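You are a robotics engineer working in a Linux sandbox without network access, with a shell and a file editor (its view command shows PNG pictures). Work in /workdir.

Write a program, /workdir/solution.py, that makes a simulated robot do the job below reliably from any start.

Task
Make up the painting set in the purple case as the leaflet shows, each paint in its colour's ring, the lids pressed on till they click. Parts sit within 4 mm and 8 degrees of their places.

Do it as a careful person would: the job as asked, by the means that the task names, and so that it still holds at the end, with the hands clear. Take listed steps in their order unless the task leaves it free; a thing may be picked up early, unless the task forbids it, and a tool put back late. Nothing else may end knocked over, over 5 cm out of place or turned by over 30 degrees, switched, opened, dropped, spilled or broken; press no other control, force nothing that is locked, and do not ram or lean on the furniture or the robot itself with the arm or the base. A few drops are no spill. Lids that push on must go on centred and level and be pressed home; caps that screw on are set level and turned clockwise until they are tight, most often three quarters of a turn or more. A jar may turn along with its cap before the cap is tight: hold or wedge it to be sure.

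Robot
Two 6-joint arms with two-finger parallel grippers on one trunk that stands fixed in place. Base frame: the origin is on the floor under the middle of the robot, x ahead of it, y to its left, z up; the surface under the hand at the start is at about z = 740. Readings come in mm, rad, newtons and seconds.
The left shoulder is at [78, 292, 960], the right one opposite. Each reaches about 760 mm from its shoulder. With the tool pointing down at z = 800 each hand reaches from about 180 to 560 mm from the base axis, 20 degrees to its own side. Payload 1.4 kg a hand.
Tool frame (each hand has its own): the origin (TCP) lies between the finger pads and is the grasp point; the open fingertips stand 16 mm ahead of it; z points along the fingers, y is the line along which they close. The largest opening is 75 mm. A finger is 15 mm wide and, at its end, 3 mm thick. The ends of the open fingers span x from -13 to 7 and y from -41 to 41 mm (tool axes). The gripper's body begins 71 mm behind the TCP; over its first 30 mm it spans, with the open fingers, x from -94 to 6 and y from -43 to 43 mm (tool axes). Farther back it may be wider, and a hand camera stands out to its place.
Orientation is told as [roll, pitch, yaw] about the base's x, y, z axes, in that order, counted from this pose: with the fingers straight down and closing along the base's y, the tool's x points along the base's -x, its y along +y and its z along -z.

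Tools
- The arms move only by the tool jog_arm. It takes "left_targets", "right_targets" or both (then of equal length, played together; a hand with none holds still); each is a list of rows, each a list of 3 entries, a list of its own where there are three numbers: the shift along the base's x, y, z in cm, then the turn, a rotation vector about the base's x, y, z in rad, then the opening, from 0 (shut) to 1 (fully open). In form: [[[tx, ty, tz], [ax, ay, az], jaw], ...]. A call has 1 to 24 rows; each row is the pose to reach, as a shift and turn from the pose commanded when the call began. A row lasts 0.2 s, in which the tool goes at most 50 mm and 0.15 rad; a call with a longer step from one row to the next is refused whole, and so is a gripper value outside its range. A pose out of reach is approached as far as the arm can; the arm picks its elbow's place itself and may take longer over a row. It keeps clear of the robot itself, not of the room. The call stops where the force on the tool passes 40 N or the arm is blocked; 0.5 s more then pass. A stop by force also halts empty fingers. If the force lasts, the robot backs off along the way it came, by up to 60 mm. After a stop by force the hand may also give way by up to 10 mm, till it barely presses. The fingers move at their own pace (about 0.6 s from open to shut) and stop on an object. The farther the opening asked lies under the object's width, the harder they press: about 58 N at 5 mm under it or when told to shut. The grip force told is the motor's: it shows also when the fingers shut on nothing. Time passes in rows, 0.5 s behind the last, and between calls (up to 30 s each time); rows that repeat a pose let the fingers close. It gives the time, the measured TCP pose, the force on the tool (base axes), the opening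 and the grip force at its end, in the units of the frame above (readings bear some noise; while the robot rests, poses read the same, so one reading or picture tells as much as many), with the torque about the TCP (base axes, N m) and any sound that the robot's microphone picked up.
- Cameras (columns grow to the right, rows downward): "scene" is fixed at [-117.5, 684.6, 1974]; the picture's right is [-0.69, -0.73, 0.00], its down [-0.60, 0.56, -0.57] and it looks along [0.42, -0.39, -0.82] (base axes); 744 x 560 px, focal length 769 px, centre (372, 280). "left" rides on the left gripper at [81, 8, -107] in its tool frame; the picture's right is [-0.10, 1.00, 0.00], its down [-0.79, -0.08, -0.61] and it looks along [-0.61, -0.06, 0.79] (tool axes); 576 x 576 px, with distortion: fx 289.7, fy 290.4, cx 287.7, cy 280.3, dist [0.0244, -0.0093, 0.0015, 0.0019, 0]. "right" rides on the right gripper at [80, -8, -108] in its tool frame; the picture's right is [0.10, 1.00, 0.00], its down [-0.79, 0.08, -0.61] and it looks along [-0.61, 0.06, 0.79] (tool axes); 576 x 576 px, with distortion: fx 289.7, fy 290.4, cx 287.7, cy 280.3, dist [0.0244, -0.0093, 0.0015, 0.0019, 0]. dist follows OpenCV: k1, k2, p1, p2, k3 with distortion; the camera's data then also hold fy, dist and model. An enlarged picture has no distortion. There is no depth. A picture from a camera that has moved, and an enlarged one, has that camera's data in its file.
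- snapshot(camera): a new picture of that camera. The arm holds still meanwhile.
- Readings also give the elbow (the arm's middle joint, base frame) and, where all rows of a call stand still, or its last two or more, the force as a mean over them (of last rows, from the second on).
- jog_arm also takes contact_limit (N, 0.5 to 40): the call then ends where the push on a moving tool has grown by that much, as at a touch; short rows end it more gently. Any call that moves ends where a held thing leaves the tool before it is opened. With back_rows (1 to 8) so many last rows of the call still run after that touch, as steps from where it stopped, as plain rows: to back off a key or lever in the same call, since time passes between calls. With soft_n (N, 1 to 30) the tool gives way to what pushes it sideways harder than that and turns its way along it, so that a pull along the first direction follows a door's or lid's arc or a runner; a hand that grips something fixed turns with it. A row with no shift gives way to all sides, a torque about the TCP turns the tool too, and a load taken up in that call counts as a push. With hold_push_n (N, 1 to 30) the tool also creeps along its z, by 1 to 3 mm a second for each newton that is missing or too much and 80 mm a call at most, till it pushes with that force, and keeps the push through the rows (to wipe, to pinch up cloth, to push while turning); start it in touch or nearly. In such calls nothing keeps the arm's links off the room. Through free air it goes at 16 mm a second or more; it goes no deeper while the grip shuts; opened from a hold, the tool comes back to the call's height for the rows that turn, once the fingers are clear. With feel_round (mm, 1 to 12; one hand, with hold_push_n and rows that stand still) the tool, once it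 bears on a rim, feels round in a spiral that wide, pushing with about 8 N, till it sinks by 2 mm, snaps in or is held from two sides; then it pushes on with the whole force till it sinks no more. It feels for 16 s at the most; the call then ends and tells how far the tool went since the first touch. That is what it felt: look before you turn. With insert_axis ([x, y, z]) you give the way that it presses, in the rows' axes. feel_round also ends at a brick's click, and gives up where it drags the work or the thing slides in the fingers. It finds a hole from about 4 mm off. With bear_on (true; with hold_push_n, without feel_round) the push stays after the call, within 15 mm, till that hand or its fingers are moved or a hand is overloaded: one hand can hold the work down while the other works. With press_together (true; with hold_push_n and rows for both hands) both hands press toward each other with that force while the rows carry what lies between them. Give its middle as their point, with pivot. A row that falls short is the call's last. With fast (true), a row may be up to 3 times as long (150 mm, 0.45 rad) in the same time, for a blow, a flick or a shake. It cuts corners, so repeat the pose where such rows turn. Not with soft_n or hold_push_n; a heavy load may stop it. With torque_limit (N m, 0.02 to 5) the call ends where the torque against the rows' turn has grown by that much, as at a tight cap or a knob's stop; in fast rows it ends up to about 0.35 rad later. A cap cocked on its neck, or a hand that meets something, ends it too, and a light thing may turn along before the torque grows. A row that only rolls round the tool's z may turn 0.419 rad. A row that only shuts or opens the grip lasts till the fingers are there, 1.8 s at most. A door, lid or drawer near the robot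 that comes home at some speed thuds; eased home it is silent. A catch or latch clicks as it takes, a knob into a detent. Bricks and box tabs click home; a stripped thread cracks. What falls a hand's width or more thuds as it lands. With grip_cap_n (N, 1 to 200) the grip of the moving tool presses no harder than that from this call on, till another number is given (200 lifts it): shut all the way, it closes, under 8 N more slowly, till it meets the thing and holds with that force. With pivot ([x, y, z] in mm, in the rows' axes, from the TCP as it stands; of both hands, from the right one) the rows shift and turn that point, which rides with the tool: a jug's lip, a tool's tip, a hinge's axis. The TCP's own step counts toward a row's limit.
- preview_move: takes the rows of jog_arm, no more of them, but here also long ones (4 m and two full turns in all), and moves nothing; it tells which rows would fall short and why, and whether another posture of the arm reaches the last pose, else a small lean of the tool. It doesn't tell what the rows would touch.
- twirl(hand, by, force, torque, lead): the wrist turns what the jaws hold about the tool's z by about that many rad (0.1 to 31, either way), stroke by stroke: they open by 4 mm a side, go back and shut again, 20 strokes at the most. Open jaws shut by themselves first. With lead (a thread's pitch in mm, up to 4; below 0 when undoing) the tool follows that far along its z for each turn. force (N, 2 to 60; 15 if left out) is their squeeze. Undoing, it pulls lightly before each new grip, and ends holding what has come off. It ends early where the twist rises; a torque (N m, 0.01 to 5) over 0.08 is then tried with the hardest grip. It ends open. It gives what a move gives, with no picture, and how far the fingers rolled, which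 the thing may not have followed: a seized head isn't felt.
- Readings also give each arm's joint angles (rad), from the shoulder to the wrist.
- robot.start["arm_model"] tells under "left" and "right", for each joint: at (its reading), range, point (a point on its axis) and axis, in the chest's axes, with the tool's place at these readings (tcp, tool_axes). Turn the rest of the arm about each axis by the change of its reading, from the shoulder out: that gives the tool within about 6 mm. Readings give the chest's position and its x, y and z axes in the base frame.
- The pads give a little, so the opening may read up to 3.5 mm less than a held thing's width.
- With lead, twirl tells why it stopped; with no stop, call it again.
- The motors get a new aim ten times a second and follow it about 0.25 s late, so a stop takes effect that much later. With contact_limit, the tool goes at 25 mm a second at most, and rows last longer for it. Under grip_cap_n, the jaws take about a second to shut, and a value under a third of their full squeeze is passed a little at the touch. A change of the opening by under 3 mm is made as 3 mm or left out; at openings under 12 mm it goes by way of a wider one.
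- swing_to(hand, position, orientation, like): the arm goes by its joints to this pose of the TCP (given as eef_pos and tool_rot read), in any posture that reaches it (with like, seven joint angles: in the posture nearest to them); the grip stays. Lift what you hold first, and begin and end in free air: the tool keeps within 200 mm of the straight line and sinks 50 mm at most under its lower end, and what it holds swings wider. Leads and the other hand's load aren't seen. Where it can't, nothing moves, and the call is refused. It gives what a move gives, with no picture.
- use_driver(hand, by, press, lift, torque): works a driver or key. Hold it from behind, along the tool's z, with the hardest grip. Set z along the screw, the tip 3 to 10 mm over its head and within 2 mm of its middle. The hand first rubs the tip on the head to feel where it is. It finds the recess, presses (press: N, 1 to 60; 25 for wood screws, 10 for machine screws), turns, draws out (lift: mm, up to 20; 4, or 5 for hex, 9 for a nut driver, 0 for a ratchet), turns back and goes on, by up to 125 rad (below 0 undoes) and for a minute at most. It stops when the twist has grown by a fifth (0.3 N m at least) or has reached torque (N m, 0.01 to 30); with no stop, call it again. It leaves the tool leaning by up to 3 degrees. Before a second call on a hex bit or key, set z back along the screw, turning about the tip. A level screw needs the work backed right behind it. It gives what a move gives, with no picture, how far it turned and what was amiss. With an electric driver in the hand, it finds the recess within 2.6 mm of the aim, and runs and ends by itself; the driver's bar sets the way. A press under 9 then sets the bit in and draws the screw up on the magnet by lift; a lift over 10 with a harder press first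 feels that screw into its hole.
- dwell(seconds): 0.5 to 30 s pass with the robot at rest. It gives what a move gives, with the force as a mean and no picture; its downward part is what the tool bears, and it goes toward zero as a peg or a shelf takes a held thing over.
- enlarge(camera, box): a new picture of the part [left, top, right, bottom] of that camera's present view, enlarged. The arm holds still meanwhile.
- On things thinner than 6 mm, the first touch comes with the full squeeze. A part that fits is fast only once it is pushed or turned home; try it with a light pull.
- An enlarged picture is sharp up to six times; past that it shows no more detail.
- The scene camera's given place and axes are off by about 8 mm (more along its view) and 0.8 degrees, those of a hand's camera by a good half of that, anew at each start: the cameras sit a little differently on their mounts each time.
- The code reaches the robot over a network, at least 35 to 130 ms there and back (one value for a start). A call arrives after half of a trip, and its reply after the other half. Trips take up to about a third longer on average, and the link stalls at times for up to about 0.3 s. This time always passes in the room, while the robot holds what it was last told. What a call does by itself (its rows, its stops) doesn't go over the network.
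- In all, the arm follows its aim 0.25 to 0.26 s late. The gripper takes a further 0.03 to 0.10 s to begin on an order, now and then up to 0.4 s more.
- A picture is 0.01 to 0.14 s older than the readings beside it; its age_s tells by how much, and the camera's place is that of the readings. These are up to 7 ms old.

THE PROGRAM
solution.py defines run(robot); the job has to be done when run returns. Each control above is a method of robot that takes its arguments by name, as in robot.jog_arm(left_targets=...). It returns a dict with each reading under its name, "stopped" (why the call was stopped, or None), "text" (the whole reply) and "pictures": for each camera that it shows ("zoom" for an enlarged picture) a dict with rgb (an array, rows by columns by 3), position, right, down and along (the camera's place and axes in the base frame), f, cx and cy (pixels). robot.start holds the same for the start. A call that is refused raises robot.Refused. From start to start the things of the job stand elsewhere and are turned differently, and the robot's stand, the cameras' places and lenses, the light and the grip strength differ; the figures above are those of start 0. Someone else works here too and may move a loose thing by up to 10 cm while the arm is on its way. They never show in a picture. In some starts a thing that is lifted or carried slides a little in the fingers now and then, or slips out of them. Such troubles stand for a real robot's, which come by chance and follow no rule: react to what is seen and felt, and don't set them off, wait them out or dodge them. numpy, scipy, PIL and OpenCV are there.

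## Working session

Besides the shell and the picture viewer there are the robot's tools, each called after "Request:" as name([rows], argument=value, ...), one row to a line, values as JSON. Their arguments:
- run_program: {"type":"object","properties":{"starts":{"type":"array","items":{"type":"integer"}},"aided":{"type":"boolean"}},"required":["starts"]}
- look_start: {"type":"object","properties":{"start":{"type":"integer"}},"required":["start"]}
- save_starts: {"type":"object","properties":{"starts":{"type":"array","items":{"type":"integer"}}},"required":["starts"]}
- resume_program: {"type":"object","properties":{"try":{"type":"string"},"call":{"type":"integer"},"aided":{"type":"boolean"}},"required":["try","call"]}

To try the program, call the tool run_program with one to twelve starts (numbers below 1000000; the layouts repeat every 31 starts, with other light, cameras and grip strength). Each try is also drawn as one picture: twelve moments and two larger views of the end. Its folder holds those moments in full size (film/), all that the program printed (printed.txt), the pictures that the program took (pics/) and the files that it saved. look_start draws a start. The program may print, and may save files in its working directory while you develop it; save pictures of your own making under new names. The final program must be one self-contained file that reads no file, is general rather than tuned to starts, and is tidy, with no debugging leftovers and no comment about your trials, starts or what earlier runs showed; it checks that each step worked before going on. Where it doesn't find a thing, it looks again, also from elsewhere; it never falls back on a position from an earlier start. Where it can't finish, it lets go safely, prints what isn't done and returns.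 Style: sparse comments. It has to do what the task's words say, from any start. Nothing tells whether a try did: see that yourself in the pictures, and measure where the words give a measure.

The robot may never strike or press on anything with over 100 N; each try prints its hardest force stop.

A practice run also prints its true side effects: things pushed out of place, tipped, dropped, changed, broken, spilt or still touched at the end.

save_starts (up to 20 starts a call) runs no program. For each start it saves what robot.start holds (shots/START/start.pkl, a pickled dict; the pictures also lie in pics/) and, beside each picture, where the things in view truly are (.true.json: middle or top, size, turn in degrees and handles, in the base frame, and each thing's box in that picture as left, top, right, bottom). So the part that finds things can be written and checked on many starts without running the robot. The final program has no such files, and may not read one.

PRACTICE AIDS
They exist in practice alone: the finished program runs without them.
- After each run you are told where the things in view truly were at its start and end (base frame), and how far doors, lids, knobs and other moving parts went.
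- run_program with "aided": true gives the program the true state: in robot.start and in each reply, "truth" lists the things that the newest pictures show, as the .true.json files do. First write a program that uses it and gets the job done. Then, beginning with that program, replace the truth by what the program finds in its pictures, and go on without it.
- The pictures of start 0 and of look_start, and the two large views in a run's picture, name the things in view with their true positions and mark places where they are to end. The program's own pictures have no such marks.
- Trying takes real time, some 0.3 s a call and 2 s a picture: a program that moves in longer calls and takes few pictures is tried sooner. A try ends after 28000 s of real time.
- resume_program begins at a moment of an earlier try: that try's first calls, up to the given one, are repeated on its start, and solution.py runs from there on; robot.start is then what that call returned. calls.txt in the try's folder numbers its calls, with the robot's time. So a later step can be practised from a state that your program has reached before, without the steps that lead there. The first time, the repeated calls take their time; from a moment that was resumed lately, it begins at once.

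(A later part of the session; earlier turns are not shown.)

```bash
cd /workdir; cat src/70_job.py
```

```text
STEPS = (list(FIGURES), ["brush"], list(PAINTS), ["lid"])
GRIP = 25.0
HOVER, POISE = 45.0, 12.0
# How a part is edged in: its tip in degrees, mm short of the wall, and the pushes to the wall and down in N.
EDGING = {"brush": (3.0, 3.5, 0.8, 0.6), "lid": (11.0, -2.5, -0.6, 1.2), "other": (9.0, 2.5, 1.0, 0.7)}
# Row by row: mm below the mouth, and the shares of these four.
STROKE = np.array([[0.5, 1, 1, 0, 0], [0.5, 1, 1, 0, 0.6], [0.5, 1, 1, 0, 1], [0.7, 1, 0.6, 0.3, 1], [1, 1, 0.2, 0.7, 1],
                   [1, 1, 0, 1, 1], [1, 1, 0, 1, 1], [1.5, 0.8, 0, 1, 1], [2, 0.55, 0, 1, 1], [3, 0.3, 0, 0.8, 1],
                   [5, 0.1, 0, 0.5, 1], [8, 0, 0, 0.2, 0.8], [9, 0, 0, 0, 0.6]])
# Try by try: mm by which to aim beyond the place, as distance is what the camera judges worst.
BEYOND = (0, -1.5, 0, 1.5, -3, 3)


def ready(hand):
    return pose((320, 300 * SIDE[hand], 930), attitude(0, 10 * DEG))


def mouth(model):
    """How far above its end a part meets its place."""
    return 9.5 if model.name == "lid" else FOAM - FLOOR


def tipped(T, u, shift, degrees):
    """T shifted along the level direction u, with its edge on that side tipped down."""
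    return nudged(T, np.r_[shift * u, degrees * DEG * np.cross(UP, u)])


def succeeds(label, action, *arguments):
    try:
        action(*arguments)
    except Setback as setback:
        print(f"{label}: {setback}")
        note("SETBACK", label, str(setback)[:30])  # dev
        return False
    return True


class Job:
    """One arm works at a time; `held` is the pose in its tool frame of what it holds."""

    def __init__(self, robot):
        self.rig = Rig(robot)
        self.cal = self.rig.cal
        self.world = World(self.cal)
        self.sight = Sight(self.rig, self.world)
        self.planner = Planner(self.world)
        self.hand, self.held, self.first_case = None, None, None

    # Getting about

    def use(self, hand):
        """Brings this arm out over the table, or none, and the other out of its way."""
        if self.hand not in (None, hand):
            self.travel(ready(self.hand))
            self.rig.go(self.hand, PARKED)
            self.hand = None
        if hand != self.hand:
            self.hand = hand
            self.rig.go(hand, self.cal.joints(hand, ready(hand))[0])

    def stations(self, T, part=None, jaw=0.0):
        """The way up, across and down to a tool pose, no higher than needed."""
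        hand, here = self.hand, self.rig.tool(self.hand)
        P = self.planner.points(hand, np.eye(4), max(self.rig.opening(hand), jaw))
        if part:
            P = np.r_[P, apply(self.held, body_points(part.model))]
        H = cv2.dilate(self.world.heights(part), disc(6))
        for detour, z in itertools.product((False, True), np.arange(TABLE + 20, TABLE + 200, 7.0)):
            tops = [raised(S, max(z - S[2, 3], 0)) for S in (here, T)]
            if detour:
                tops.insert(1, sweep(hand, *tops, 3)[1])
                tops[1][0, 3] = 380
            way = np.concatenate([sweep(hand, A, B, 40) for A, B in zip(tops, tops[1:])])
            if self.world.clearance(H, apply(self.cal.tool(hand, self.rig.joints(hand, way)), P)).min() > 14:
                break
        return tops[int(tops[0][2, 3] < here[2, 3] + 1):] + [T] * int(tops[-1][2, 3] > T[2, 3] + 1)

    def travel(self, T, rest=0):
        self.rig.move(self.hand, *self.stations(T, jaw=75), jaw=75, rest=rest)

    def rise(self, height, jaw=None):
        rig, hand = self.rig, self.hand
        rig.play(hand, np.r_[[rig.sent(hand)] * 2, rig.route(hand, [raised(rig.tool(hand), height)], 15)], jaw)

    # Looking

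    def close_up(self, model, T, margin=1.5):
        return self.rig.look_at(self.hand, apply(T, body_points(model) * [margin, margin, 1]))

    def vantage(self, hand, xy, distance, heading, tilt):
        """A tool pose within reach from which a spot shows clear of the fingers, or None."""
        target, mount = np.r_[xy, TABLE], self.cal.mount(hand)
        d, H = target - root(hand), self.world.heights()
        for f, lean, more in itertools.product((1, 0.7, 0.4), (0, 12, -12, 24, -24, -36), (0, 40)):
            R = attitude(np.arctan2(d[1], d[0]) + heading * f * DEG, (tilt + lean) * DEG)
            T = pose(target - R @ apply(mount, (distance + more) * unit(np.array([0, -0.42, 1]))), R)
            q, spare = self.cal.joints(hand, T)
            free = T[2, 3] > TABLE + 110 and self.world.clearance(H, self.planner.points(hand, T, 75.0)) > 40
            free &= norm((T[:3, 3] - root(hand))[:2]) > 200 and (T @ mount)[0, 3] > 140
            if free and spare > 12 and (abs(q - (LOW + HIGH) / 2) < (HIGH - LOW) / 2 - 0.03).all():
                return T
        return None

    def overlook(self, xy, heading=0):
        """A picture of a spot from a hand above it, or None."""
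        for hand in sorted(SIDE, key=lambda h: norm(root(h)[:2] - xy) - 200 * (h == self.hand)):
            T = self.vantage(hand, xy, 300, heading, 15)
            if T is not None:
                self.use(hand)
                self.travel(T, rest=4)
                return self.rig.look(hand)
        return None

    def spot_case(self, view):
        """Looks for the case anywhere in a view."""
        T = view and find_case(view, self.cal.camera(view))
        if T is None:
            return False
        self.cal.x[40:] = T[0, 3], T[1, 3], yaw_of(T)
        self.cal.loosen_case(40)
        closer = self.rig.look_at(view.name, self.sight.case_corners())
        return self.sight.case(closer, self.sight.bodies(), rough=True) is not None

    def locate_case(self):
        self.use(None)
        if not (self.spot_case(self.rig.look("scene")) or
                any(self.spot_case(self.overlook(np.array([420.0, y]))) for y in (0, 200, -200))):
            raise Setback("the case was not found")

    def calibrate(self, hand):
        self.use(hand)
        fingers = 0
        for heading, tilt, distance in ((0, 20, 360), (70, 10, 300), (35, 45, 330), (-35, 45, 330), (-70, 10, 300)):
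            T = self.vantage(hand, self.cal.case()[:2, 3], distance, heading, tilt)
            if T is not None:
                self.rig.move(hand, T, rest=4)
                view = self.rig.look(hand)
                if self.sight.case(view, rough=True) is None:
                    self.spot_case(view)
                fingers += fingers < 2 and self.sight.fingers(view)

    def survey(self):
        """Looks over the table with the scene camera, tile by tile."""
        self.use(None)
        world, size = self.world, np.array([240.0, 440.0])
        lows = [np.array([x, y]) for x in 130 + size[0] * np.arange(3) for y in -610 + size[1] * np.arange(3)]
        views = [self.rig.look_at("scene", rectangle(-55, size[0] + 55, -55, size[1] + 55) + [*low, TABLE]) for low in lows]
        world.seen[:] = False
        for view in views + [self.rig.look("scene")] * (world.leaflet is None):
            world.chart(view, self.cal.camera(view))
        if world.leaflet is None:
            world.find_leaflet()
        for view, low in zip(views, lows):
            self.sight.scan(view, low - 70, low + size + 70)

    def look_for(self, part, xy, heading=0):
        view = self.overlook(xy, heading)
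        if view:
            self.world.chart(view, self.cal.camera(view))
            self.sight.scan(view, xy - 230, xy + 230)
            if part.pose is None:
                self.sight.seek(view, part, xy)
        return part.pose is not None

    def search(self, part):
        """Looks where the part was last, then from afar, then on the case and all over the table."""
        if part.near is not None:
            if self.look_for(part, part.near) or self.look_for(part, part.near, 45):
                return
            self.survey()
        spots = list(itertools.product((210.0, 380.0, 550.0, 700.0), (450.0, 150.0, -150.0, -420.0)))
        while spots and part.pose is None:
            spots.sort(key=lambda xy: self.world.unseen(xy) / 10 - (0 if part.near is None else norm(xy - part.near)))
            self.look_for(part, np.array(spots.pop()))
        if part.pose is None and not self.look_for(part, self.cal.case()[:2, 3]):
            part.setbacks += 2
            raise Setback("it was not found")

    def in_place(self, parts):
        """Those of the parts that show in their places, from one side or another."""
        seen = []
        for heading in (0, 50, -50):
            view = len(seen) < len(parts) and self.overlook(self.cal.case()[:2, 3], heading)
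            if view and (self.sight.case(view, self.sight.bodies()) is not None or self.spot_case(view)):
                seen += [p for p in parts if p not in seen and self.sight.seated(view, p.model, p.place)]
        return seen

    # Taking

    def plan(self, part, before=None):
        move = self.planner.plan(part, self.world.places(part.model.name), self.hand, before)
        if move is None:
            raise Setback("there is no way to take it")
        note("PLAN", part.model.name, part.xy, move.hand, np.arccos(-move.grasp[2, 2]) / DEG, move.place, move.cost)  # dev
        return move

    def approach(self, part):
        """Brings the open hand over the part and sights it there till it is seen at rest; gives the move to make."""
        move = self.plan(part)
        for _ in range(5):
            self.use(move.hand)
            first, hover, jaw = part.xy, raised(part.pose @ move.grasp, HOVER), max(move.opening, 50)
            self.rig.arrive(move.hand, *self.stations(hover, jaw=jaw), jaw=jaw)
            for margin in (3.0, 2.0, 2.0):
                last, T = part.pose, self.sight.lying(self.close_up(part.model, part.pose, margin), part)
                if T is None:
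                    raise Setback("it is not where it was")
                self.world.put(part, T)
                if margin < 3 and norm(between(last, part.pose)[:2]) < 2.5:
                    break
            else:
                continue
            move = self.plan(part, move if norm(part.xy - first) < 20 else None)
            off = between(hover, raised(part.pose @ move.grasp, HOVER))
            if move.hand == self.hand and norm(off[:3]) < 12 and norm(off[3:]) < 6 * DEG:
                return move
        raise Setback("it does not lie still")

    def descend(self, part, move):
        """Comes down from the hover, and does so again while the hand is seen to be off its mark."""
        rig, hand, top, rows = self.rig, self.hand, HOVER, np.zeros((0, 6))
        for _ in range(3):
            T = part.pose @ move.grasp
            rig.play(hand, np.r_[rows, rig.descent(hand, T, top)], move.opening)
            seen = self.sight.in_jaws(self.close_up(part.model, part.pose), part)
            part.pose, tool = part.pose if seen is None else level(seen), rig.tool(hand)
            off = between(tool, part.pose @ move.grasp)
            across = off[:3] @ tool[:3, 1]
            note("around", off[:3], across, off[3:] / DEG, "miss", between(tool, T)[:3], rig.miss[:3])  # dev
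            amiss = norm((off[:3] - across * tool[:3, 1]) * [1, 1, 1.3])
            if amiss < 2.6 and abs(across) < 4 and norm(off[3:]) < 7 * DEG:
                break
            rig.miss[:3] += 0.8 * between(tool, T)[:3].clip(-6, 6)
            top, rows = 30, rig.route(hand, [raised(tool, 30)], 15)

    def pick(self, part, move):
        rig, hand = self.rig, self.hand
        rig.grip(hand, GRIP)
        note("gripped", rig.opening(hand), move.width, rig.state[hand + "_gripper_force"])  # dev
        if not -5 < rig.opening(hand) - move.width < 4:
            raise Setback("the fingers missed it")
        self.held = inv(rig.tool(hand)) @ part.pose
        self.held[1, 3] = inv(move.grasp)[1, 3]
        self.sight_hold(part)

    def sight_hold(self, part):
        """Takes note of how the part sits in the fingers; gives the picture, or None where it does not show."""
        view = self.close_up(part.model, self.rig.tool(self.hand) @ self.held)
        held = self.sight.in_hand(view, part, self.held)
        if held is None:
            return None
        self.held = held
        return view

    def drag(self, part, move):
        """Draws the part along in short strokes, for as long as it is seen to follow."""
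        rig, hand = self.rig, self.hand
        T, first = raised(part.pose @ move.grasp, -move.GAP), part.pose
        for stroke in range(3):
            way = move.STROKE * (stroke + np.array([[0, 0, 0, 0, 0.15, 0.5, 0.85, 1, 1]]).T)
            bear = move.FORCE * (0.4 * (way > 0) * move.pull - UP)
            bear[:2] *= 1 if stroke else np.array([[0], [0.5]])
            q = rig.joints(hand, pose(rig.miss[:3] + way * move.pull) @ T)
            rig.play(hand, rig.led(q + rig.push(hand, q, (0, 0, 16), bear)))
            part.pose = led = pose((rig.tool(hand) - T)[:3, 3] * [1, 1, 0]) @ first
            seen = self.sight.in_jaws(self.close_up(part.model, part.pose, 2), part)
            note("DRAG", part.model.name, "tool", (rig.tool(hand) - T)[:3, 3], "part", None if seen is None else between(first, seen) * [1, 1, 1, 57, 57, 57])  # dev
            if seen is not None:
                part.pose = flat(*seen[:2, 3], yaw_of(seen), first[2, 3])
            if seen is None or norm(between(led, seen)[:2]) > 7:
                break
        self.rise(40)
        if between(first, part.pose)[:3] @ move.pull < 5:
            raise Setback("it does not follow the fingertips")

    # Placing

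    def carry(self, part, T):
        self.rig.arrive(self.hand, *self.stations(T @ inv(self.held), part), step=35)

    def release(self):
        self.held = None
        self.rise(40, self.rig.opening(self.hand) + RELEASE)

    def set_down(self, part, goal):
        rig, hand = self.rig, self.hand
        self.carry(part, raised(goal, 20))
        if self.sight_hold(part) is None and rig.opening(hand) < 5:
            raise Setback("it has left the fingers")
        rig.play(hand, rig.descent(hand, raised(goal, -3) @ inv(self.held), 23))
        part.pose = flat(*(rig.tool(hand) @ self.held)[:2, 3], yaw_of(goal), goal[2, 3])
        self.release()

    def low_side(self, part, move, tip, attempt):
        """The level direction, square to the grip, in which the part's leading edge is to lie, and its tip."""
        top, maps = raised(self.cal.case() @ move.goal, mouth(part.model)), self.planner.maps(part)
        ahead = unit(np.cross((top @ inv(self.held))[:3, 1], UP))
        sides = np.array([ahead, -ahead])
        # Pushes are to undo the case's drift; a brush leads with its handle, as the bristles would climb the wall.
        bias = sides @ (self.cal.case() - self.first_case)[:3, 3] / 10
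        bias[(sides @ top[:3, 1] > 0) & (part.model.name == "brush")] = np.inf
        for tip in (tip, tip / 2, 0):
            T = np.array([raised(tipped(top, u, 0, tip), 2) for u in sides]) @ inv(self.held)
            costs = self.planner.strain(self.hand, T, move.width, maps, -1) + bias
            note("sides", costs)  # dev
            if np.isfinite(costs).any():
                return sides[costs.argsort()[attempt // 2 % 2 if costs.max() < 20 else 0]], tip
        raise Setback("its place is out of reach with this hold")

    def poise(self, part, move, offset):
        """Holds the part over its place, at `offset` of the mouth; gives the mouth's pose as it shows from there."""
        rig, hand, model = self.rig, self.hand, part.model
        top, from_above = raised(move.goal, mouth(model)), False
        for left in (2, 1, 0):
            self.carry(part, offset(self.cal.case() @ top))
            view = self.sight_hold(part)
            if view is None:
                raise Setback("it does not show in the fingers")
            now = rig.tool(hand) @ self.held
            self.cal.loosen_case(0 if from_above else 1)
            case = self.sight.case(rig.look(hand), self.sight.bodies(part) + [(model, now)])
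            if case is None and left and not from_above:
                from_above = True
                self.sight_from_above(part)
                continue
            case = self.cal.case() if case is None else case
            off = between(now, offset(case @ top))
            if norm(off[:3]) < 7 and norm(off[3:]) < 6 * DEG:
                break
        note("poise", off[:3], off[3:] / DEG, "miss", rig.miss[:3])  # dev
        end = self.sight.under_lid(view, case @ move.goal, now) if model.name == "lid" else case @ move.goal
        return raised(end, mouth(model))

    def sight_from_above(self, part):
        """Rises and finds the case anew, where it does not show from low over it."""
        rig, hand = self.rig, self.hand
        rig.arrive(hand, raised(rig.tool(hand), 60))
        self.cal.loosen_case(3)
        if self.sight.case(rig.look(hand), self.sight.bodies(part) + [(part.model, rig.tool(hand) @ self.held)]) is None:
            if not any(self.spot_case(rig.look(name)) for name in ("scene", hand)):
                raise Setback("the case is not where it was")

    def edge_in(self, part, move, attempt, aside):
        """One try: dips the leading edge, slides it to the wall and levels the part as it sinks.

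        Aims `aside` mm along the grip. Gives where the part has got to from the mouth of its place."""
        rig, hand, model = self.rig, self.hand, part.model
        tip, short, across, down = EDGING.get(model.name, EDGING["other"])
        u, tip = self.low_side(part, move, tip, attempt)
        top = self.poise(part, move, lambda T: raised(tipped(T, u, -short, tip), POISE))
        grip = rig.tool(hand)[:3, 1]
        goal = pose(aside * grip + BEYOND[attempt] * np.cross(grip, UP)) @ top
        # A nearly straight arm cannot level the part all the way.
        least = np.clip((10 - self.cal.joints(hand, goal @ inv(self.held))[1]) / 3.5, 0, 3)
        T = np.array([raised(tipped(goal, u, -short * s, max(tip * t, least)), -depth) for depth, t, s, _, _ in STROKE])
        T = T @ inv(self.held)
        q = rig.joints(hand, pose(rig.miss[:3]) @ T)
        q = q + rig.push(hand, q, self.held[:3, 3], across * STROKE[:, 3:4] * u - down * STROKE[:, 4:] * UP)
        succeeds(model.name, rig.play, hand, np.r_[rig.descent(hand, T[0], POISE + STROKE[0, 0]), rig.led(q)])
        end = between(top, rig.tool(hand) @ self.held)
        note("EDGE", model.name, "u", u[:2], "end", end[:3], end[3:] / DEG)  # dev
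        return end[:3]

    def press(self, force):
        """Bears straight down on the held lid."""
        rig, hand = self.rig, self.hand
        bear = rig.push(hand, rig.q(hand), self.held[:3, 3], -force * UP)
        rows = rig.sent(hand) + np.array([0, 0, 0.3, 0.6, 0.85, 1, 1, 0.6, 0.25, 0])[:, None] * bear
        note("PRESS", force)  # dev
        rig.play(hand, rows, 0, grip_cap_n=200)

    def insert(self, part, move):
        rig, lid, clicks = self.rig, part.model.name == "lid", self.rig.clicks
        aside = 0.0
        for attempt in range(len(BEYOND)):
            end = self.edge_in(part, move, attempt, aside)
            sunk, aside = end[2] < -3.2, np.clip(aside - 0.6 * end @ rig.tool(self.hand)[:3, 1], -3, 3)
            for force in (22, 28, 34) if lid and sunk else ():
                if rig.clicks == clicks:
                    succeeds("lid", self.press, force)
            if rig.clicks > clicks if lid else sunk:
                break
        else:
            raise Setback("it does not go home")
        part.pose, part.place = self.cal.case() @ move.goal, move.place
        self.release()
        view = rig.look(self.hand)
        self.cal.loosen_case(2)
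        self.sight.case(view, self.sight.bodies())
        if not (self.sight.seated(view, part.model, part.place) or lid or self.in_place([part])):
            part.lose()
            raise Setback("it does not show in its place")

    # The job

    def transfer(self, part):
        """Takes the part to its place, or a stage nearer to it."""
        move = self.approach(part)
        part.tried.append((part.pose @ move.grasp)[:3, :3])
        self.descend(part, move)
        if isinstance(move, Drag):
            self.drag(part, move)
        elif move.place:
            self.pick(part, move)
            self.insert(part, move)
        else:
            self.pick(part, move)
            self.set_down(part, move.goal)
        part.tried.pop()

    def recover(self, part=None):
        """Lifts the hand clear and puts back what it still holds; the part is then to be looked for."""
        rig, hand = self.rig, self.hand
        if hand:
            self.rise(40, rig.opening(hand) + RELEASE if self.held is None else 0)
        if self.held is not None and rig.opening(hand) < 5:
            part.pose, self.held = level(rig.tool(hand) @ self.held), None
        if self.held is not None:
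            self.set_down(part, self.planner.refuge(hand, part, self.held))
            self.locate_case()
        if part and not part.place:
            part.lose()

    def urgency(self, part):
        """Missing parts come first, then far ones, while the case is low, then those beside the arm in use."""
        if part.pose is None:
            return -(part.setbacks // 3), np.inf
        return -(part.setbacks // 3), part.range * 10 if part.range > 640 else SIDE[self.hand or "left"] * part.xy[1]

    def work(self, part):
        if not succeeds(part.model.name, self.search if part.pose is None else self.transfer, part):
            part.setbacks += 1
            any(succeeds(part.model.name, self.recover, part) for _ in range(3))
            self.held = None

    def step(self, names):
        for _ in range(60):
            todo = [p for p in self.world.kit if p.model.name in names and not p.place and p.setbacks < 6]
            todo = [p for p in todo if self.world.places(p.model.name)]
            if todo:
                self.work(max(todo, key=self.urgency))

    def prepare(self):
        self.recover()
        for hand in SIDE:
            self.rig.go(hand, PARKED)
        self.hand = None
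        self.locate_case()
        for hand in SIDE:
            self.calibrate(hand)
        self.first_case = self.cal.case()
        self.survey()
        for part in self.world.kit:
            if part.pose is None:
                self.work(part)

    def review(self):
        """Looks the set over; what does not show in its place is to be done again."""
        lidded = [p.place for p in self.world.parts if p.model.name == "lid"]
        parts = [p for p in self.world.parts if p.place and not (p.model.name in PAINTS and p.place in lidded)]
        amiss = set(parts) - set(self.in_place(parts))
        for part in amiss:
            if part.model.name != "lid":
                part.lose()
        if amiss:
            raise Setback("not seen in place: " + ", ".join(p.model.name for p in amiss))

    def run(self):
        if any(succeeds("start", self.prepare) for _ in range(3)):
            for _ in range(2):
                for names in STEPS:
                    self.step(names)
                if succeeds("review", self.review):
                    break
        any(succeeds("end", self.use, None) for _ in range(3))
        undone = [p.model.name for p in self.world.kit if not p.place]
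        print("Not done: " + ", ".join(undone) if undone else "The set is made up.")


def run(robot):
    Job(robot).run()
```

```bash
cd /workdir; cat src/30_case.py src/36_parts.py
```

```text
# The case in its own frame: x along the row of rings, y toward it, z from the table.
FLOOR, FOAM, RING, RIM = 8.0, 16.0, 16.3, 17.6
FIGURES = {"star": (-68, 3), "butterfly": (0, 3), "daisy": (68, 3),
           "frog": (-68, -61), "heart": (0, -61), "paw": (68, -61)}
PAINTS = {"red": (-112, 68), "yellow": (-56, 68), "green": (0, 68), "blue": (56, 68), "pink": (112, 68)}
SLOTS = {"slot 1": (-128, -28), "slot 2": (128, -28)}
COLOURS = {"red": (205, 50, 45), "yellow": (225, 185, 40), "green": (60, 155, 75), "blue": (60, 125, 195),
           "pink": (235, 130, 155), "wood": (170, 130, 75), "foam": (100, 55, 125), "handle": (210, 65, 85), "white": (200, 200, 200)}
TINT = {k: chroma(np.log(np.add(c, 10.0))) for k, c in COLOURS.items()}


def slot_outline():
    a = np.linspace(0, np.pi / 2, 5)
    quarter = np.r_[np.c_[15 + 6 * np.cos(a), 11 + 6 * np.sin(a)], [[5.75, 17], [5.75, 63.7]]]
    half = np.r_[quarter, quarter[::-1] * [-1, 1]]
    return np.r_[half, -half]


class CaseModel:
    GRID = 0.25

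    def __init__(self):
        self.holes = {k: outline(POCKETS[k]) + c for k, c in FIGURES.items()}
        self.holes.update({k: slot_outline() + c for k, c in SLOTS.items()})
        self.holes.update({k: circle(15.7) + c for k, c in PAINTS.items()})
        cut = np.zeros((int(216 / self.GRID), int(328 / self.GRID)), np.uint8)
        for P in self.holes.values():
            cv2.fillPoly(cut, [np.round(self.cell(P) * 16).astype(np.int32)], 1, shift=4)
        self.inside = cv2.distanceTransform(cut, cv2.DIST_L2, 5) * self.GRID
        self.lips = {k: (resample(P, 2.5), outward(resample(P, 2.5))) for k, P in self.holes.items()}

    def cell(self, P):
        return (P[..., :2] + [164, 108]) / self.GRID - 0.5

    def depth_in_hole(self, P):
        return sample(self.inside, self.cell(P).reshape(-1, P.shape[-2], 2)).reshape(P.shape[:-1])

    def purple(self, P, eye):
        """Whether the foam is what shows at the points P of its top, seen from eye."""
        below = P + (P - eye) * (FOAM - FLOOR) / (eye[2] - FOAM)
        ok = (abs(P[..., :2]) < [154, 98]).all(-1)
        ok &= (self.depth_in_hole(P) == 0) | (self.depth_in_hole(below) == 0)
        for c in PAINTS.values():
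            ok &= abs(norm(P[..., :2] - c) - 19) > 3
        return ok

    def edges(self, eye, filled):
        """The foam's borders that show from eye: points, directions into the foam, colours beyond."""
        parts = [(lifted(circle(22, 40) + c, RING), circle(1, 40), k) for k, c in PAINTS.items()]
        for axis, half, length in ((0, 154, 98), (1, 98, 154)):
            for sign in (-1, 1):
                P = np.zeros((length // 2, 2))
                P[:, axis], P[:, 1 - axis] = sign * half, np.linspace(4 - length, length - 4, len(P))
                N = np.zeros_like(P)
                N[:, axis] = -sign
                parts.append((lifted(P, RIM if eye[axis] * sign > half else FOAM), N, "wood"))
        for name, (P, N) in self.lips.items():
            if name in filled or name in PAINTS:
                continue
            far = ((P - eye[:2]) * N).sum(1) > 0
            z = np.where(far, FLOOR, FOAM)
            other = lifted(P, z) + (lifted(P, z) - eye) * ((FOAM + FLOOR - 2 * z) / (z - eye[2]))[:, None]
            ok = self.depth_in_hole(other - lifted(N, 0)) > 1
            parts.append((lifted(P, z)[ok], N[ok], "wood"))
        return (np.concatenate([p[0] for p in parts]), lifted(np.concatenate([p[1] for p in parts]), 0),
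                np.concatenate([np.tile(TINT[p[2]], (len(p[0]), 1)) for p in parts]))


CASE = CaseModel()


def align_case_roughly(view, cam, prior):
    """Brings the camera's pose in the case's frame near by matching blurred maps of purple."""
    seen = np.clip((purpleness(view.log) - 0.12) / 0.16, 0, 1).astype(np.float32)
    first = cam
    X, Y = np.meshgrid(np.arange(-210, 211, 3.0), np.arange(-156, 157, 3.0))
    P = np.stack([X, Y, np.full_like(X, FOAM)], -1)
    for blur in (7, 7, 7, 4, 4, 4, 4, 2.5, 2.5, 2.5, 1.5, 1.5):
        u = view.project(cam, P)
        ok = view.shows(u).astype(np.float32)
        if ok.sum() < 300:
            break
        cover = cv2.GaussianBlur(ok, (0, 0), blur) + 1e-3
        have, want = [cv2.GaussianBlur(m * ok, (0, 0), blur) / cover
                      for m in (sample(seen, u), CASE.purple(P, cam[:3, 3]).astype(np.float32))]
        gy, gx = np.gradient((have + want) / 2, 3.0)
        use = (ok > 0) & (cover > 0.5)
        d = P[use] - cam[:3, 3]
        g = np.c_[gx[use], gy[use], -(gx[use] * d[:, 0] + gy[use] * d[:, 1]) / d[:, 2]]
        x = robust_step(np.c_[g, np.cross(d, g)], (have - want)[use], prior * blur ** 2,
                        between(cam, first), 0.2)[0]
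        cam = nudged(cam, x)
    return cam


def align_case(view, cam, prior, filled=(), reaches=(9, 6, 4, 3), start=None):
    """Fits the camera's pose in the case's frame to the foam's borders.

    Gives the pose, its information matrix, and the count and share of the border points that agree."""
    first, H, good, share = cam, np.zeros((6, 6)), 0, 0.0
    cam = cam if start is None else start
    for reach in reaches:
        P, N, beyond = CASE.edges(cam[:3, 3], filled)
        u, n = view.normals(cam, P, np.cross(UP, N), N)
        shown = view.shows(u) & view.shows(u + 3 * n) & view.shows(u - 3 * n)
        if shown.sum() < 20:
            return cam, H, 0, 0.0
        P, u, n, beyond = P[shown], u[shown], n[shown], beyond[shown]
        change = unit(TINT["foam"] - beyond)
        offset, strength, before, behind = scan(view, u, n, reach, lambda c: (c * change[:, None]).sum(2))
        ok = (strength > 0.1) & (purpleness(behind) > 0.08)
        ok &= (unit(chroma(before)) * unit(beyond)).sum(1) > 0.3
        if ok.sum() < 20:
            return cam, H, 0, 0.0
        g = view.slopes(cam, P[ok], n[ok])
        x, H, r = robust_step(-np.c_[g, np.cross(P[ok] - cam[:3, 3], g)], offset[ok], prior,
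                              between(cam, first), max(0.6, reach / 5))
        cam = nudged(cam, x)
        good = int((abs(r) < 1).sum())
        share = good / shown.sum()
    return cam, H / 4, good, share


def find_case(view, cam):
    """Searches the whole table; gives the case's pose or None."""
    logs, shown, P = view.plan_view(cam, TABLE + FOAM, (0, -700), (1000, 700), 5.0)
    seen = np.where(shown, np.where(purpleness(logs) > 0.2, 1, -1), 0).astype(np.float32)
    grid = vec(*np.meshgrid(np.arange(-210, 211, 5.0), np.arange(-210, 211, 5.0)), FOAM)
    guesses = []
    for yaw in np.arange(0, 360, 6) * DEG:
        Q = grid @ rz(yaw)
        template = np.where(CASE.purple(Q, np.array([0, 0, 1e6])), 1, -0.3 * (abs(Q[..., :2]) < [180, 124]).all(-1))
        score = cv2.filter2D(seen, -1, template.astype(np.float32), borderType=cv2.BORDER_CONSTANT)
        guesses.append((score.max(), *P.reshape(-1, 3)[score.argmax(), :2], yaw))
    best, most = None, 0
    for _, x, y, yaw in sorted(guesses, reverse=True)[:2]:
        for case in (flat(x, y, yaw), flat(x, y, yaw + np.pi)):
            eye = align_case_roughly(view, inv(case) @ cam, stiffness(40, 3))
            eye, _, good, share = align_case(view, eye, stiffness(15, 1), reaches=(4, 3, 2))
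            if good > max(most, 100) and share > 0.35:
                middle = view.ground(cam, view.project(eye, np.array([[0, 0, FOAM], [100, 0, FOAM]])), TABLE + FOAM)
                best, most = flat(*middle[0, :2], np.arctan2(*(middle[1] - middle[0])[1::-1])), good
    return best


class Upright:
    """A part with upright walls, in its own frame: z from its foot, turned as it lies in the case."""
    GRID = 0.25

    def __init__(self, name, rim, height, rounding, symmetry, colour="white"):
        self.name, self.height, self.rounding, self.symmetry, self.colour = name, height, rounding, symmetry, colour
        self.spin = 0 if symmetry else 2
        self.rim = resample(rim, 1.5)
        self.out = outward(self.rim)
        self.radius = norm(self.rim).max()
        self.layers = [("wall", lifted(self.rim, z)) for z in np.linspace(0, height - rounding / 2, 7)]
        self.layers.append(("white", self.layers[-1][1]))
        inside = np.zeros((320, 320), np.uint8)
        cv2.fillPoly(inside, [np.round((rim / self.GRID + 159.5) * 16).astype(np.int32)], 1, shift=4)
        self.depth = cv2.distanceTransform(inside, cv2.DIST_L2, 5) * self.GRID

    def blocks(self, P, eye):
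        """Whether the lines of sight through the points P pass through the part."""
        z = np.linspace(0.1, self.height - 0.1, 40)
        d = P - eye
        d[:, 2] = np.minimum(d[:, 2], -0.05 * norm(d[:, :2]))
        xy = P[:, None, :2] + d[:, None, :2] * ((z - P[:, 2:]) / d[:, 2:])[..., None]
        inset = self.rounding - np.sqrt(self.rounding ** 2 - np.maximum(z - self.height + self.rounding, 0) ** 2)
        return (sample(self.depth, xy / self.GRID + 159.5) > inset + 0.3).any(1)

    def edges(self, eye):
        """The outline as seen from eye: points, tangents, inward directions and the colours inside."""
        N = lifted(self.out, 0)
        along, r = np.cross(UP, N), self.rounding
        centre = lifted(self.rim, self.height - r) - r * N
        ray = unit(centre - eye)
        away = (ray * N).sum(1)
        top = unit(N * abs(ray[:, 2:]) + UP * abs(away)[:, None])
        near = away < 0
        P = np.where(near[:, None], lifted(self.rim, 0), centre + r * top)
        N = np.where(near[:, None], unit(N - UP), top)
        grazing = np.flatnonzero(near != np.roll(near, 1))
        for z in np.arange(2, self.height - r, 1.5):
            P = np.r_[P, lifted(self.rim[grazing], z)]
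            N, along = np.r_[N, lifted(self.out[grazing], 0)], np.r_[along, np.tile(UP, (len(grazing), 1))]
        free = ~self.blocks(P + 0.6 * N, eye)
        return P[free], along[free], -N[free], np.zeros((free.sum(), 3))

    def creases(self, eye):
        return self.edges(eye)[:2]


class Pot(Upright):
    LABEL, NECK, MOUTH, PAINT = 0.9, 21.0, 13.33, 27.7

    def __init__(self, colour):
        super().__init__(colour, circle(15, 96), 30.0, 1.6, 0, colour)
        hue = "red" if colour == "pink" else colour
        self.layers = [(hue if z < self.NECK else "wall", lifted(self.rim, z)) for z in (0, 7, 14, 20, 21, 25, 30)]
        self.layers += [("white", lifted(self.rim, 30)), (hue, lifted(circle(12.8), 29.3))]

    def edges(self, eye):
        P, along, inward, tints = super().edges(eye)
        P[:, 2] = np.maximum(P[:, 2], self.LABEL)
        tints[P[:, 2] < self.NECK] = TINT[self.colour]
        N = lifted(circle(1, 56), 0)
        facing = (N * unit(eye * [1, 1, 0])).sum(1)
        band = (facing > 0.3) & (norm(eye[:2]) > 0.2 * eye[2])
        mouth = N * self.MOUTH + UP * np.where(facing > 0, 30, self.PAINT)[:, None]
        steep = eye[2] - 30 > np.where(facing > 0, 0.1, 0.6) * norm(eye[:2])
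        more = np.r_[(N * 15 + UP * self.NECK)[band], mouth[steep]]
        around = np.cross(UP, unit(more * [1, 1, 0]))
        into = np.where(more[:, 2:] == self.NECK, -UP, np.cross(UP, around))
        return (np.r_[P, more], np.r_[along, around], np.r_[inward, into],
                np.r_[tints, np.tile(TINT[self.colour], (len(more), 1))])

    def creases(self, eye):
        P, along = turned_lines(eye, 15, (self.LABEL, self.NECK, 29), ((14.1, 30), (self.MOUTH, 30)))
        paint = lifted(circle(self.MOUTH, 72), self.PAINT)
        paint = paint[norm((paint + (eye - paint) * (30 - self.PAINT) / max(eye[2] - self.PAINT, 1))[:, :2]) < self.MOUTH - 0.5]
        return np.r_[P, paint], np.r_[along, unit(np.cross(UP, paint))]


class Lid(Upright):
    def __init__(self):
        super().__init__("lid", circle(17.5, 96), 11.7, 1.3, 0)


def turned_lines(eye, radius, levels, on_top):
    """The lines on a round part that show from eye, as points and tangents."""
    N = lifted(circle(1, 72), 0)
    near = N[N @ unit(eye * [1, 1, 0]) > 0.35]
    rings = [near * radius + z * UP for z in levels] + [N * r + z * UP for r, z in on_top if eye[2] > z + 8]
    P = np.concatenate(rings)
    turn_off = np.arccos(min(radius / norm(eye[:2]), 1))
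    z = np.arange(levels[0] + 1, levels[-1], 1.0)
    sides = np.concatenate([radius * rz(a) @ unit(eye * [1, 1, 0]) + z[:, None] * UP for a in (turn_off, -turn_off)])
    return np.r_[P, sides], np.r_[unit(np.cross(UP, P)), np.tile(UP, (len(sides), 1))]


class Brush:
    """Lies along y with its bristles ahead."""
    name, symmetry, spin, height, radius = "brush", 1, 1, 10.0, 63.0
    END, FERRULE, BRISTLES, TIP, BLUNT = -62.5, 25.0, 43.0, 62.5, 3.7
    AXIS = np.array([0.0, 1.0, 0.0])

    def __init__(self):
        self.rim = resample(np.array([[5, self.END], [5, self.TIP], [-5, self.TIP], [-5, self.END]]), 2.5)
        self.out = outward(self.rim)
        spans = (("red", self.END, self.FERRULE), ("grey", self.FERRULE, self.BRISTLES), ("tan", self.BRISTLES, 60))
        self.layers = [(hue, np.array([[w, a, z], [w, b, z], [-w, b, z], [-w, a, z]]))
                       for w, z in ((3.5, 1.5), (5, 5), (3.5, 8.5)) for hue, a, b in spans]

    def ring(self, eye, y, radius, side):
        """The half of a ring round the brush that faces eye, or with side -1 the other: points and tangents."""
        N = np.insert(circle(1, 40), 1, 0, axis=1)
        N = N[side * N @ unit((eye - [0, 0, 5]) * [1, 0, 1]) > 0.4]
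        return radius * N + [0, y, 5], np.cross(N, self.AXIS)

    def edges(self, eye):
        y = np.arange(self.END + 3, self.FERRULE - 1, 2.0)
        centre = vec(0, np.r_[y, y], 5)
        N = unit(np.cross(centre - eye, self.AXIS)) * np.repeat([1, -1], len(y))[:, None]
        collar, end = self.ring(eye, self.FERRULE, 5, 1), self.ring(eye, self.END, self.BLUNT, np.sign(eye[1] - self.END))
        P, along = np.r_[centre + 5 * N, collar[0], end[0]], np.r_[np.tile(self.AXIS, (len(N), 1)), collar[1], end[1]]
        inward = np.r_[-N, np.tile(-self.AXIS, (len(collar[0]), 1)), np.tile(self.AXIS, (len(end[0]), 1))]
        return P, along, inward, np.tile(TINT["handle"], (len(P), 1))

    def creases(self, eye):
        return [np.r_[a, b] for a, b in zip(self.edges(eye), self.ring(eye, self.BRISTLES, 5, 1))]

    def head_shows(self, view, cam, T):
        """How much the ferrule and the bristles stand out from what lies beside them; middling where hidden."""
        centre = apply(T, vec(0, np.arange(self.FERRULE + 3, self.TIP - 6), 5))
        aside = 8 * unit(np.cross(centre - cam[:3, 3], T[:3, 1]))
        u = view.project(cam, np.array([centre, centre + aside, centre - aside]))
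        logs = sample(view.log, u)
        return np.where(view.shows(u).all(0), norm(logs[1:] - logs[0]).min(0).clip(0, 0.4), 0.15).mean()

    def right_way_round(self, view, cam, T):
        other = T @ flat(0, self.END + self.FERRULE, np.pi, 0)
        return other if self.head_shows(view, cam, other) > self.head_shows(view, cam, T) + 0.05 else T


class Sunk:
    """A part of which only what stands above a level shows."""

    def __init__(self, model, depth):
        self.whole, self.depth, self.name, self.spin, self.height = model, depth, model.name, model.spin, model.height

    def edges(self, eye):
        return self.above(self.whole.edges(eye))

    def creases(self, eye):
        return self.above(self.whole.creases(eye))

    def above(self, lines):
        return [a[lines[0][:, 2] > self.depth] for a in lines]


def shrunk(P, by):
    P = resample(P, 0.5)
    Q = P - by * outward(P)
    return Q[norm(Q[:, None] - P).min(1) > by - 0.03]


MODELS = {name: Upright(name, shrunk(outline(POCKETS[name]), 1.0), height, rounding, symmetry)
          for name, height, rounding, symmetry in (("star", 16.7, 2.4, 5), ("butterfly", 16.1, 2.0, 1),
                                                   ("daisy", 16.1, 2.7, 6), ("frog", 16.7, 2.0, 1),
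                                                   ("heart", 18.4, 1.8, 1), ("paw", 15.9, 1.7, 1))}
MODELS.update({colour: Pot(colour) for colour in PAINTS})
MODELS.update(lid=Lid(), brush=Brush())


def off_white(logs, white):
    d = logs - white
    return np.hypot(greenness(d), 0.25 * (d[..., 0] - d[..., 2]))


def hue_maps(logs, white):
    """For each hue, from -1 to 1, how much the pixels look like it."""
    c, light = chroma(logs - white), (logs - white).mean(-1)
    plain = (0.085 - off_white(logs, white)) / 0.04
    maps = {"white": np.minimum(plain, (light + 0.95) / 0.15), "grey": plain + 0.5,
            "tan": np.minimum((c[..., 0] - c[..., 2] - 0.12) / 0.1, (c[..., 0] - c[..., 1] + 0.02) / 0.03)}
    maps["wall"] = np.maximum(maps["white"], np.minimum(maps["tan"], (0.6 - c[..., 0] + c[..., 2]) / 0.1).clip(-1, 0.5))
    for hue, tint, least in (("red", "handle", 0.2), ("yellow", "yellow", 0.6), ("green", "green", 0.33),
                             ("blue", "blue", 0.3)):
        amount = c @ unit(TINT[tint])
        maps[hue] = np.minimum((amount - least) / 0.08, (amount / (norm(c) + 1e-6) - 0.82) / 0.06)
    return {hue: m.clip(-1, 1).astype(np.float32) for hue, m in maps.items()}


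def match(view, cam, spot, choices, span):
    """Slides silhouettes over the picture round a spot. Gives (score, model, pose), the best first."""
    middle = np.r_[spot[:2], spot[2] + 8]
    centre, scale = view.project(cam, middle), view.f / max((middle - cam[:3, 3]) @ cam[:3, 2], 30)
    half = int(max(model.radius for model, _ in choices) * 1.25 + 14)
    steps = np.arange(-half - span, half + span + 1)
    u = centre + scale * vec(*np.meshgrid(steps, steps))
    shown = view.shows(u)
    maps = {hue: m * shown for hue, m in hue_maps(sample(view.log, u), view.white).items()}
    found = []
    for model, yaw in choices:
        T = flat(*spot[:2], yaw, spot[2])
        hues = sorted({hue for hue, _ in model.layers})
        drawn = np.zeros((2 * half + 1, 2 * half + 1), np.uint8)
        for hue, P in model.layers:
            corners = ((view.project(cam, apply(T, P)) - centre) / scale + half).clip(-999, 999)
            cv2.fillPoly(drawn, [np.round(corners * 8).astype(np.int32)], hues.index(hue) + 1, shift=3)
        score = sum(cv2.matchTemplate(maps[hue], (drawn == i + 1).astype(np.float32), cv2.TM_CCORR)
                    for i, hue in enumerate(hues))
        _, best, _, at = cv2.minMaxLoc(score)
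        T[:2, 3] = view.ground(cam, centre + scale * (np.array(at) - span), middle[2])[:2]
        found.append((best, model, T))
    return sorted(found, key=lambda f: -f[0])


class Fit:
    """A part's pose fitted to its edges in a picture, with the share of the visible edge that agrees."""

    def __init__(self, view, cam, model, guess, prior, reaches=(4, 2.5, 1.5, 1), start=None):
        self.model, self.pose = model, guess if start is None else start
        self.share, self.shown, self.crisp = 0.0, 0.0, 0.0
        self.points = np.zeros((0, 2))  # dev
        scale = view.f / max((guess[:3, 3] - cam[:3, 3]) @ cam[:3, 2], 30)
        axis = np.r_[0, 0, 0, guess[:3, model.spin]] * bool(model.spin)
        self.guess, self.prior, self.unspun = guess, prior, 1e6 * np.outer(axis, axis)
        prior = prior + self.unspun
        for reach in reaches:
            eye = inv(self.pose) @ cam
            P, along, inward, tints = model.edges(eye[:3, 3])
            u, n = view.normals(eye, P, along, inward)
            shown = view.shows(u) & view.shows(u - 3 * n)
            if shown.sum() < 12:
                self.share = 0.0
                return
            P, u, n, tints = apply(self.pose, P[shown]), u[shown], n[shown], tints[shown]
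            pixels = max(round(reach * scale), 3)
            offset, strength, _, _ = scan(view, u, n, pixels, lambda c: self.likeness(c, tints, view.white))
            ok = (strength > 0.025) & view.shows(u + (offset[:, None] - 2) * n)
            g = view.slopes(cam, P[ok], n[ok])
            x, _, r = robust_step(np.c_[g, np.cross(P[ok] - self.pose[:3, 3], g)], offset[ok], prior,
                                  between(self.pose, guess), max(0.6, 0.25 * scale, pixels / 5))
            self.pose = nudged(self.pose, x)
            self.share = np.exp(-0.5 * (r / max(0.8, 0.45 * scale)) ** 2).sum() / len(u)
            self.shown = shown.mean()
            self.points = u[ok] + offset[ok, None] * n[ok]  # dev

    def sharpen(self, view, cam, prior=None):
        """Moves the pose onto the sharpest lines nearby, trying several distances from the camera.

        The height of a figure's top is fitted too, as its relief shows in the outline."""
        prior = np.pad((self.prior if prior is None else prior) + self.unspun, (0, 1))
        prior[6, 6], x = 1.5 if self.model.name in FIGURES else 1e4, np.zeros(7)
        for ranges in ((0, -1.5, 1.5, -3, 3, -5, 5), (0,)):
            eye, middle = inv(self.pose) @ cam, apply(self.pose, UP * self.model.height / 2)
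            scale = view.f / ((middle - cam[:3, 3]) @ cam[:3, 2])
            P, along = self.model.creases(eye[:3, 3])
            u, n = view.normals(eye, P, along, along)
            shown = view.shows(u)
            if shown.sum() < 12:
                return self
            top, P, u, n = P[shown, 2] > self.model.height / 2, apply(self.pose, P[shown]), u[shown], n[shown]
            offsets, weights = ridges(view, u, n, max(1.1 * scale, 3))
            g = view.slopes(cam, P, n)
            J = np.c_[g, np.cross(P - self.pose[:3, 3], g), top * (g @ self.pose[:3, 2])]
            pull, tries, taller = np.r_[between(self.pose, self.guess), 0], [], x[6]
            for further in ranges:
                x = np.r_[further * unit(middle - cam[:3, 3]), 0, 0, 0, taller]
                for spread in np.maximum(scale * np.array([0.22, 0.15, 0.1, 0.07, 0.07, 0.07]), 0.5):
                    near = weights * np.exp(-0.5 * ((offsets - (J @ x)[:, None]) / spread) ** 2)
                    w = near / (near.sum(1, keepdims=True) + 0.15) / (2 * spread) ** 2
                    x = np.linalg.solve(J.T @ (J * w.sum(1)[:, None]) + prior, J.T @ (w * offsets).sum(1) + prior @ pull)
                tries.append((np.log1p(near.sum(1) / 0.15).sum() / 4 - 0.5 * (x - pull) @ prior @ (x - pull), x))
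            x = max(tries, key=lambda t: t[0])[1]
            self.pose = nudged(self.pose, x[:6])
            self.crisp = (weights * np.exp(-0.5 * ((offsets - (J @ x)[:, None]) / max(0.2 * scale, 0.7)) ** 2)).max(1).mean()
        return self

    @staticmethod
    def likeness(logs, tints, white):
        pale = 0.3 * np.minimum((logs - white).mean(-1) + 0.7, 0) - np.minimum(off_white(logs, white), 0.3)
        coloured = 0.4 * ((logs - white) * unit(tints)[:, None]).sum(-1)
        return np.where(tints.any(1)[:, None], coloured, pale)


LYING = stiffness([15, 15, 3], [1.5, 1.5, 15])
ASKEW = stiffness([15, 15, 4], [9, 9, 15])
FAR_OFF = stiffness([15, 15, 0.1], [0.5, 0.5, 15])


def paint_of(view, cam, T):
    """Tells red from pink by the deepest colour, as glare pales the paint."""
    side = 15 * unit((cam[:3, 3] - T[:3, 3]) * [1, 1, 0])
    depth = 0
    for P in (lifted(circle(7, 12), 28), np.array([rz(a) @ side + z * UP for a in (-0.5, 0, 0.5) for z in (8, 12, 16)])):
        u = view.project(cam, T[:3, 3] + P)
        logs = sample(view.log, u[None])[0]
        depth = max(depth, np.median((logs[:, 0] - logs[:, 1]) * view.shows(u)))
    return "red" if depth > 0.92 else "pink"


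def best_fit(view, cam, spot, choices, span, prior, tries=4):
    view = view.about(cam, spot, 70)
    fits, found = [], match(view, cam, spot, choices, span)
    for score, model, T in found:
        if score < max(60, 0.7 * found[0][0]) or len(fits) == tries:
            break
        period = 2 * np.pi / max(model.symmetry, 1)
        if not any(f.model is model and abs(wrap(yaw_of(f.pose) - yaw_of(T), period)) < 16 * DEG for f in fits):
            fits.append(Fit(view, cam, model, T, prior))
            fits[-1].merit = fits[-1].share + 0.5 * score / found[0][0]
    best = max(fits, key=lambda f: f.merit, default=None)
    if best is None or best.share < 0.6 or best.shown < 0.5:
        return None
    if best.model.name in ("red", "pink"):
        best.model = MODELS[paint_of(view, cam, best.pose)]
    if best.model.name == "brush":
        best.pose = best.model.right_way_round(view, cam, best.pose)
    return best


def turns_of(model):
    period = 360 / model.symmetry if model.symmetry else 1
    return [(model, a * DEG) for a in np.arange(0, period, 12)]


UPRIGHTS = [c for name, model in MODELS.items() if name not in ("pink", "brush") for c in turns_of(model)]


def detect(view, cam, low, high, skip, fit_at):
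    """All the parts that show between two corners of the table, but for spots that `skip` turns down."""
    step = 2.0
    logs, shown, P = view.plan_view(cam, TABLE + 14, low, high, step)
    maps = {hue: np.where(shown, m, -1).astype(np.float32) for hue, m in hue_maps(logs, view.white).items()}
    reach = norm(vec(*np.mgrid[-30:31, -30:31])) * step
    disc, ring = [m.astype(np.float32) / m.sum() for m in (reach <= 11, abs(reach - 52) < 8)]
    thing = cv2.filter2D(np.max([maps[hue] for hue in ("white", "red", "yellow", "green", "blue")], 0), -1, disc)
    bare = shown & (table_green(logs) | (logs.mean(-1) < view.light - 0.8))
    thing[cv2.filter2D(bare.astype(np.float32), -1, ring) < 0.25 * cv2.filter2D(shown.astype(np.float32), -1, ring)] = -1
    thing = cv2.GaussianBlur(thing, (0, 0), 3)
    fits = []
    for _ in range(40):
        i = np.unravel_index(thing.argmax(), thing.shape)
        if thing[i] < 0.25:
            break
        fit = None if skip(P[i]) else fit_at(view, P[i][:2], UPRIGHTS, 16)
        thing[norm(P - P[i]) < 22] = -1
        if fit and not any(norm(f.pose[:2, 3] - fit.pose[:2, 3]) < 20 for f in fits):
            fits.append(fit)
            thing[norm(P[..., :2] - fit.pose[:2, 3]) < fit.model.radius + 6] = -1
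    count, labels = cv2.connectedComponents((maps["red"] > 0).astype(np.uint8))
    for label in range(1, count):
        points = P[labels == label]
        if 80 < len(points) < 600 and not skip(points.mean(0)):
            middle, (w, h), angle = cv2.minAreaRect(points[:, :2].astype(np.float32))
            if max(w, h) > 50 and min(w, h) < 35:
                yaw = angle * DEG + (w > h) * np.pi / 2
                fits.append(fit_at(view, np.array(middle), [(MODELS["brush"], yaw + a) for a in (0, np.pi)], 35))
    return [f for f in fits if f]
```

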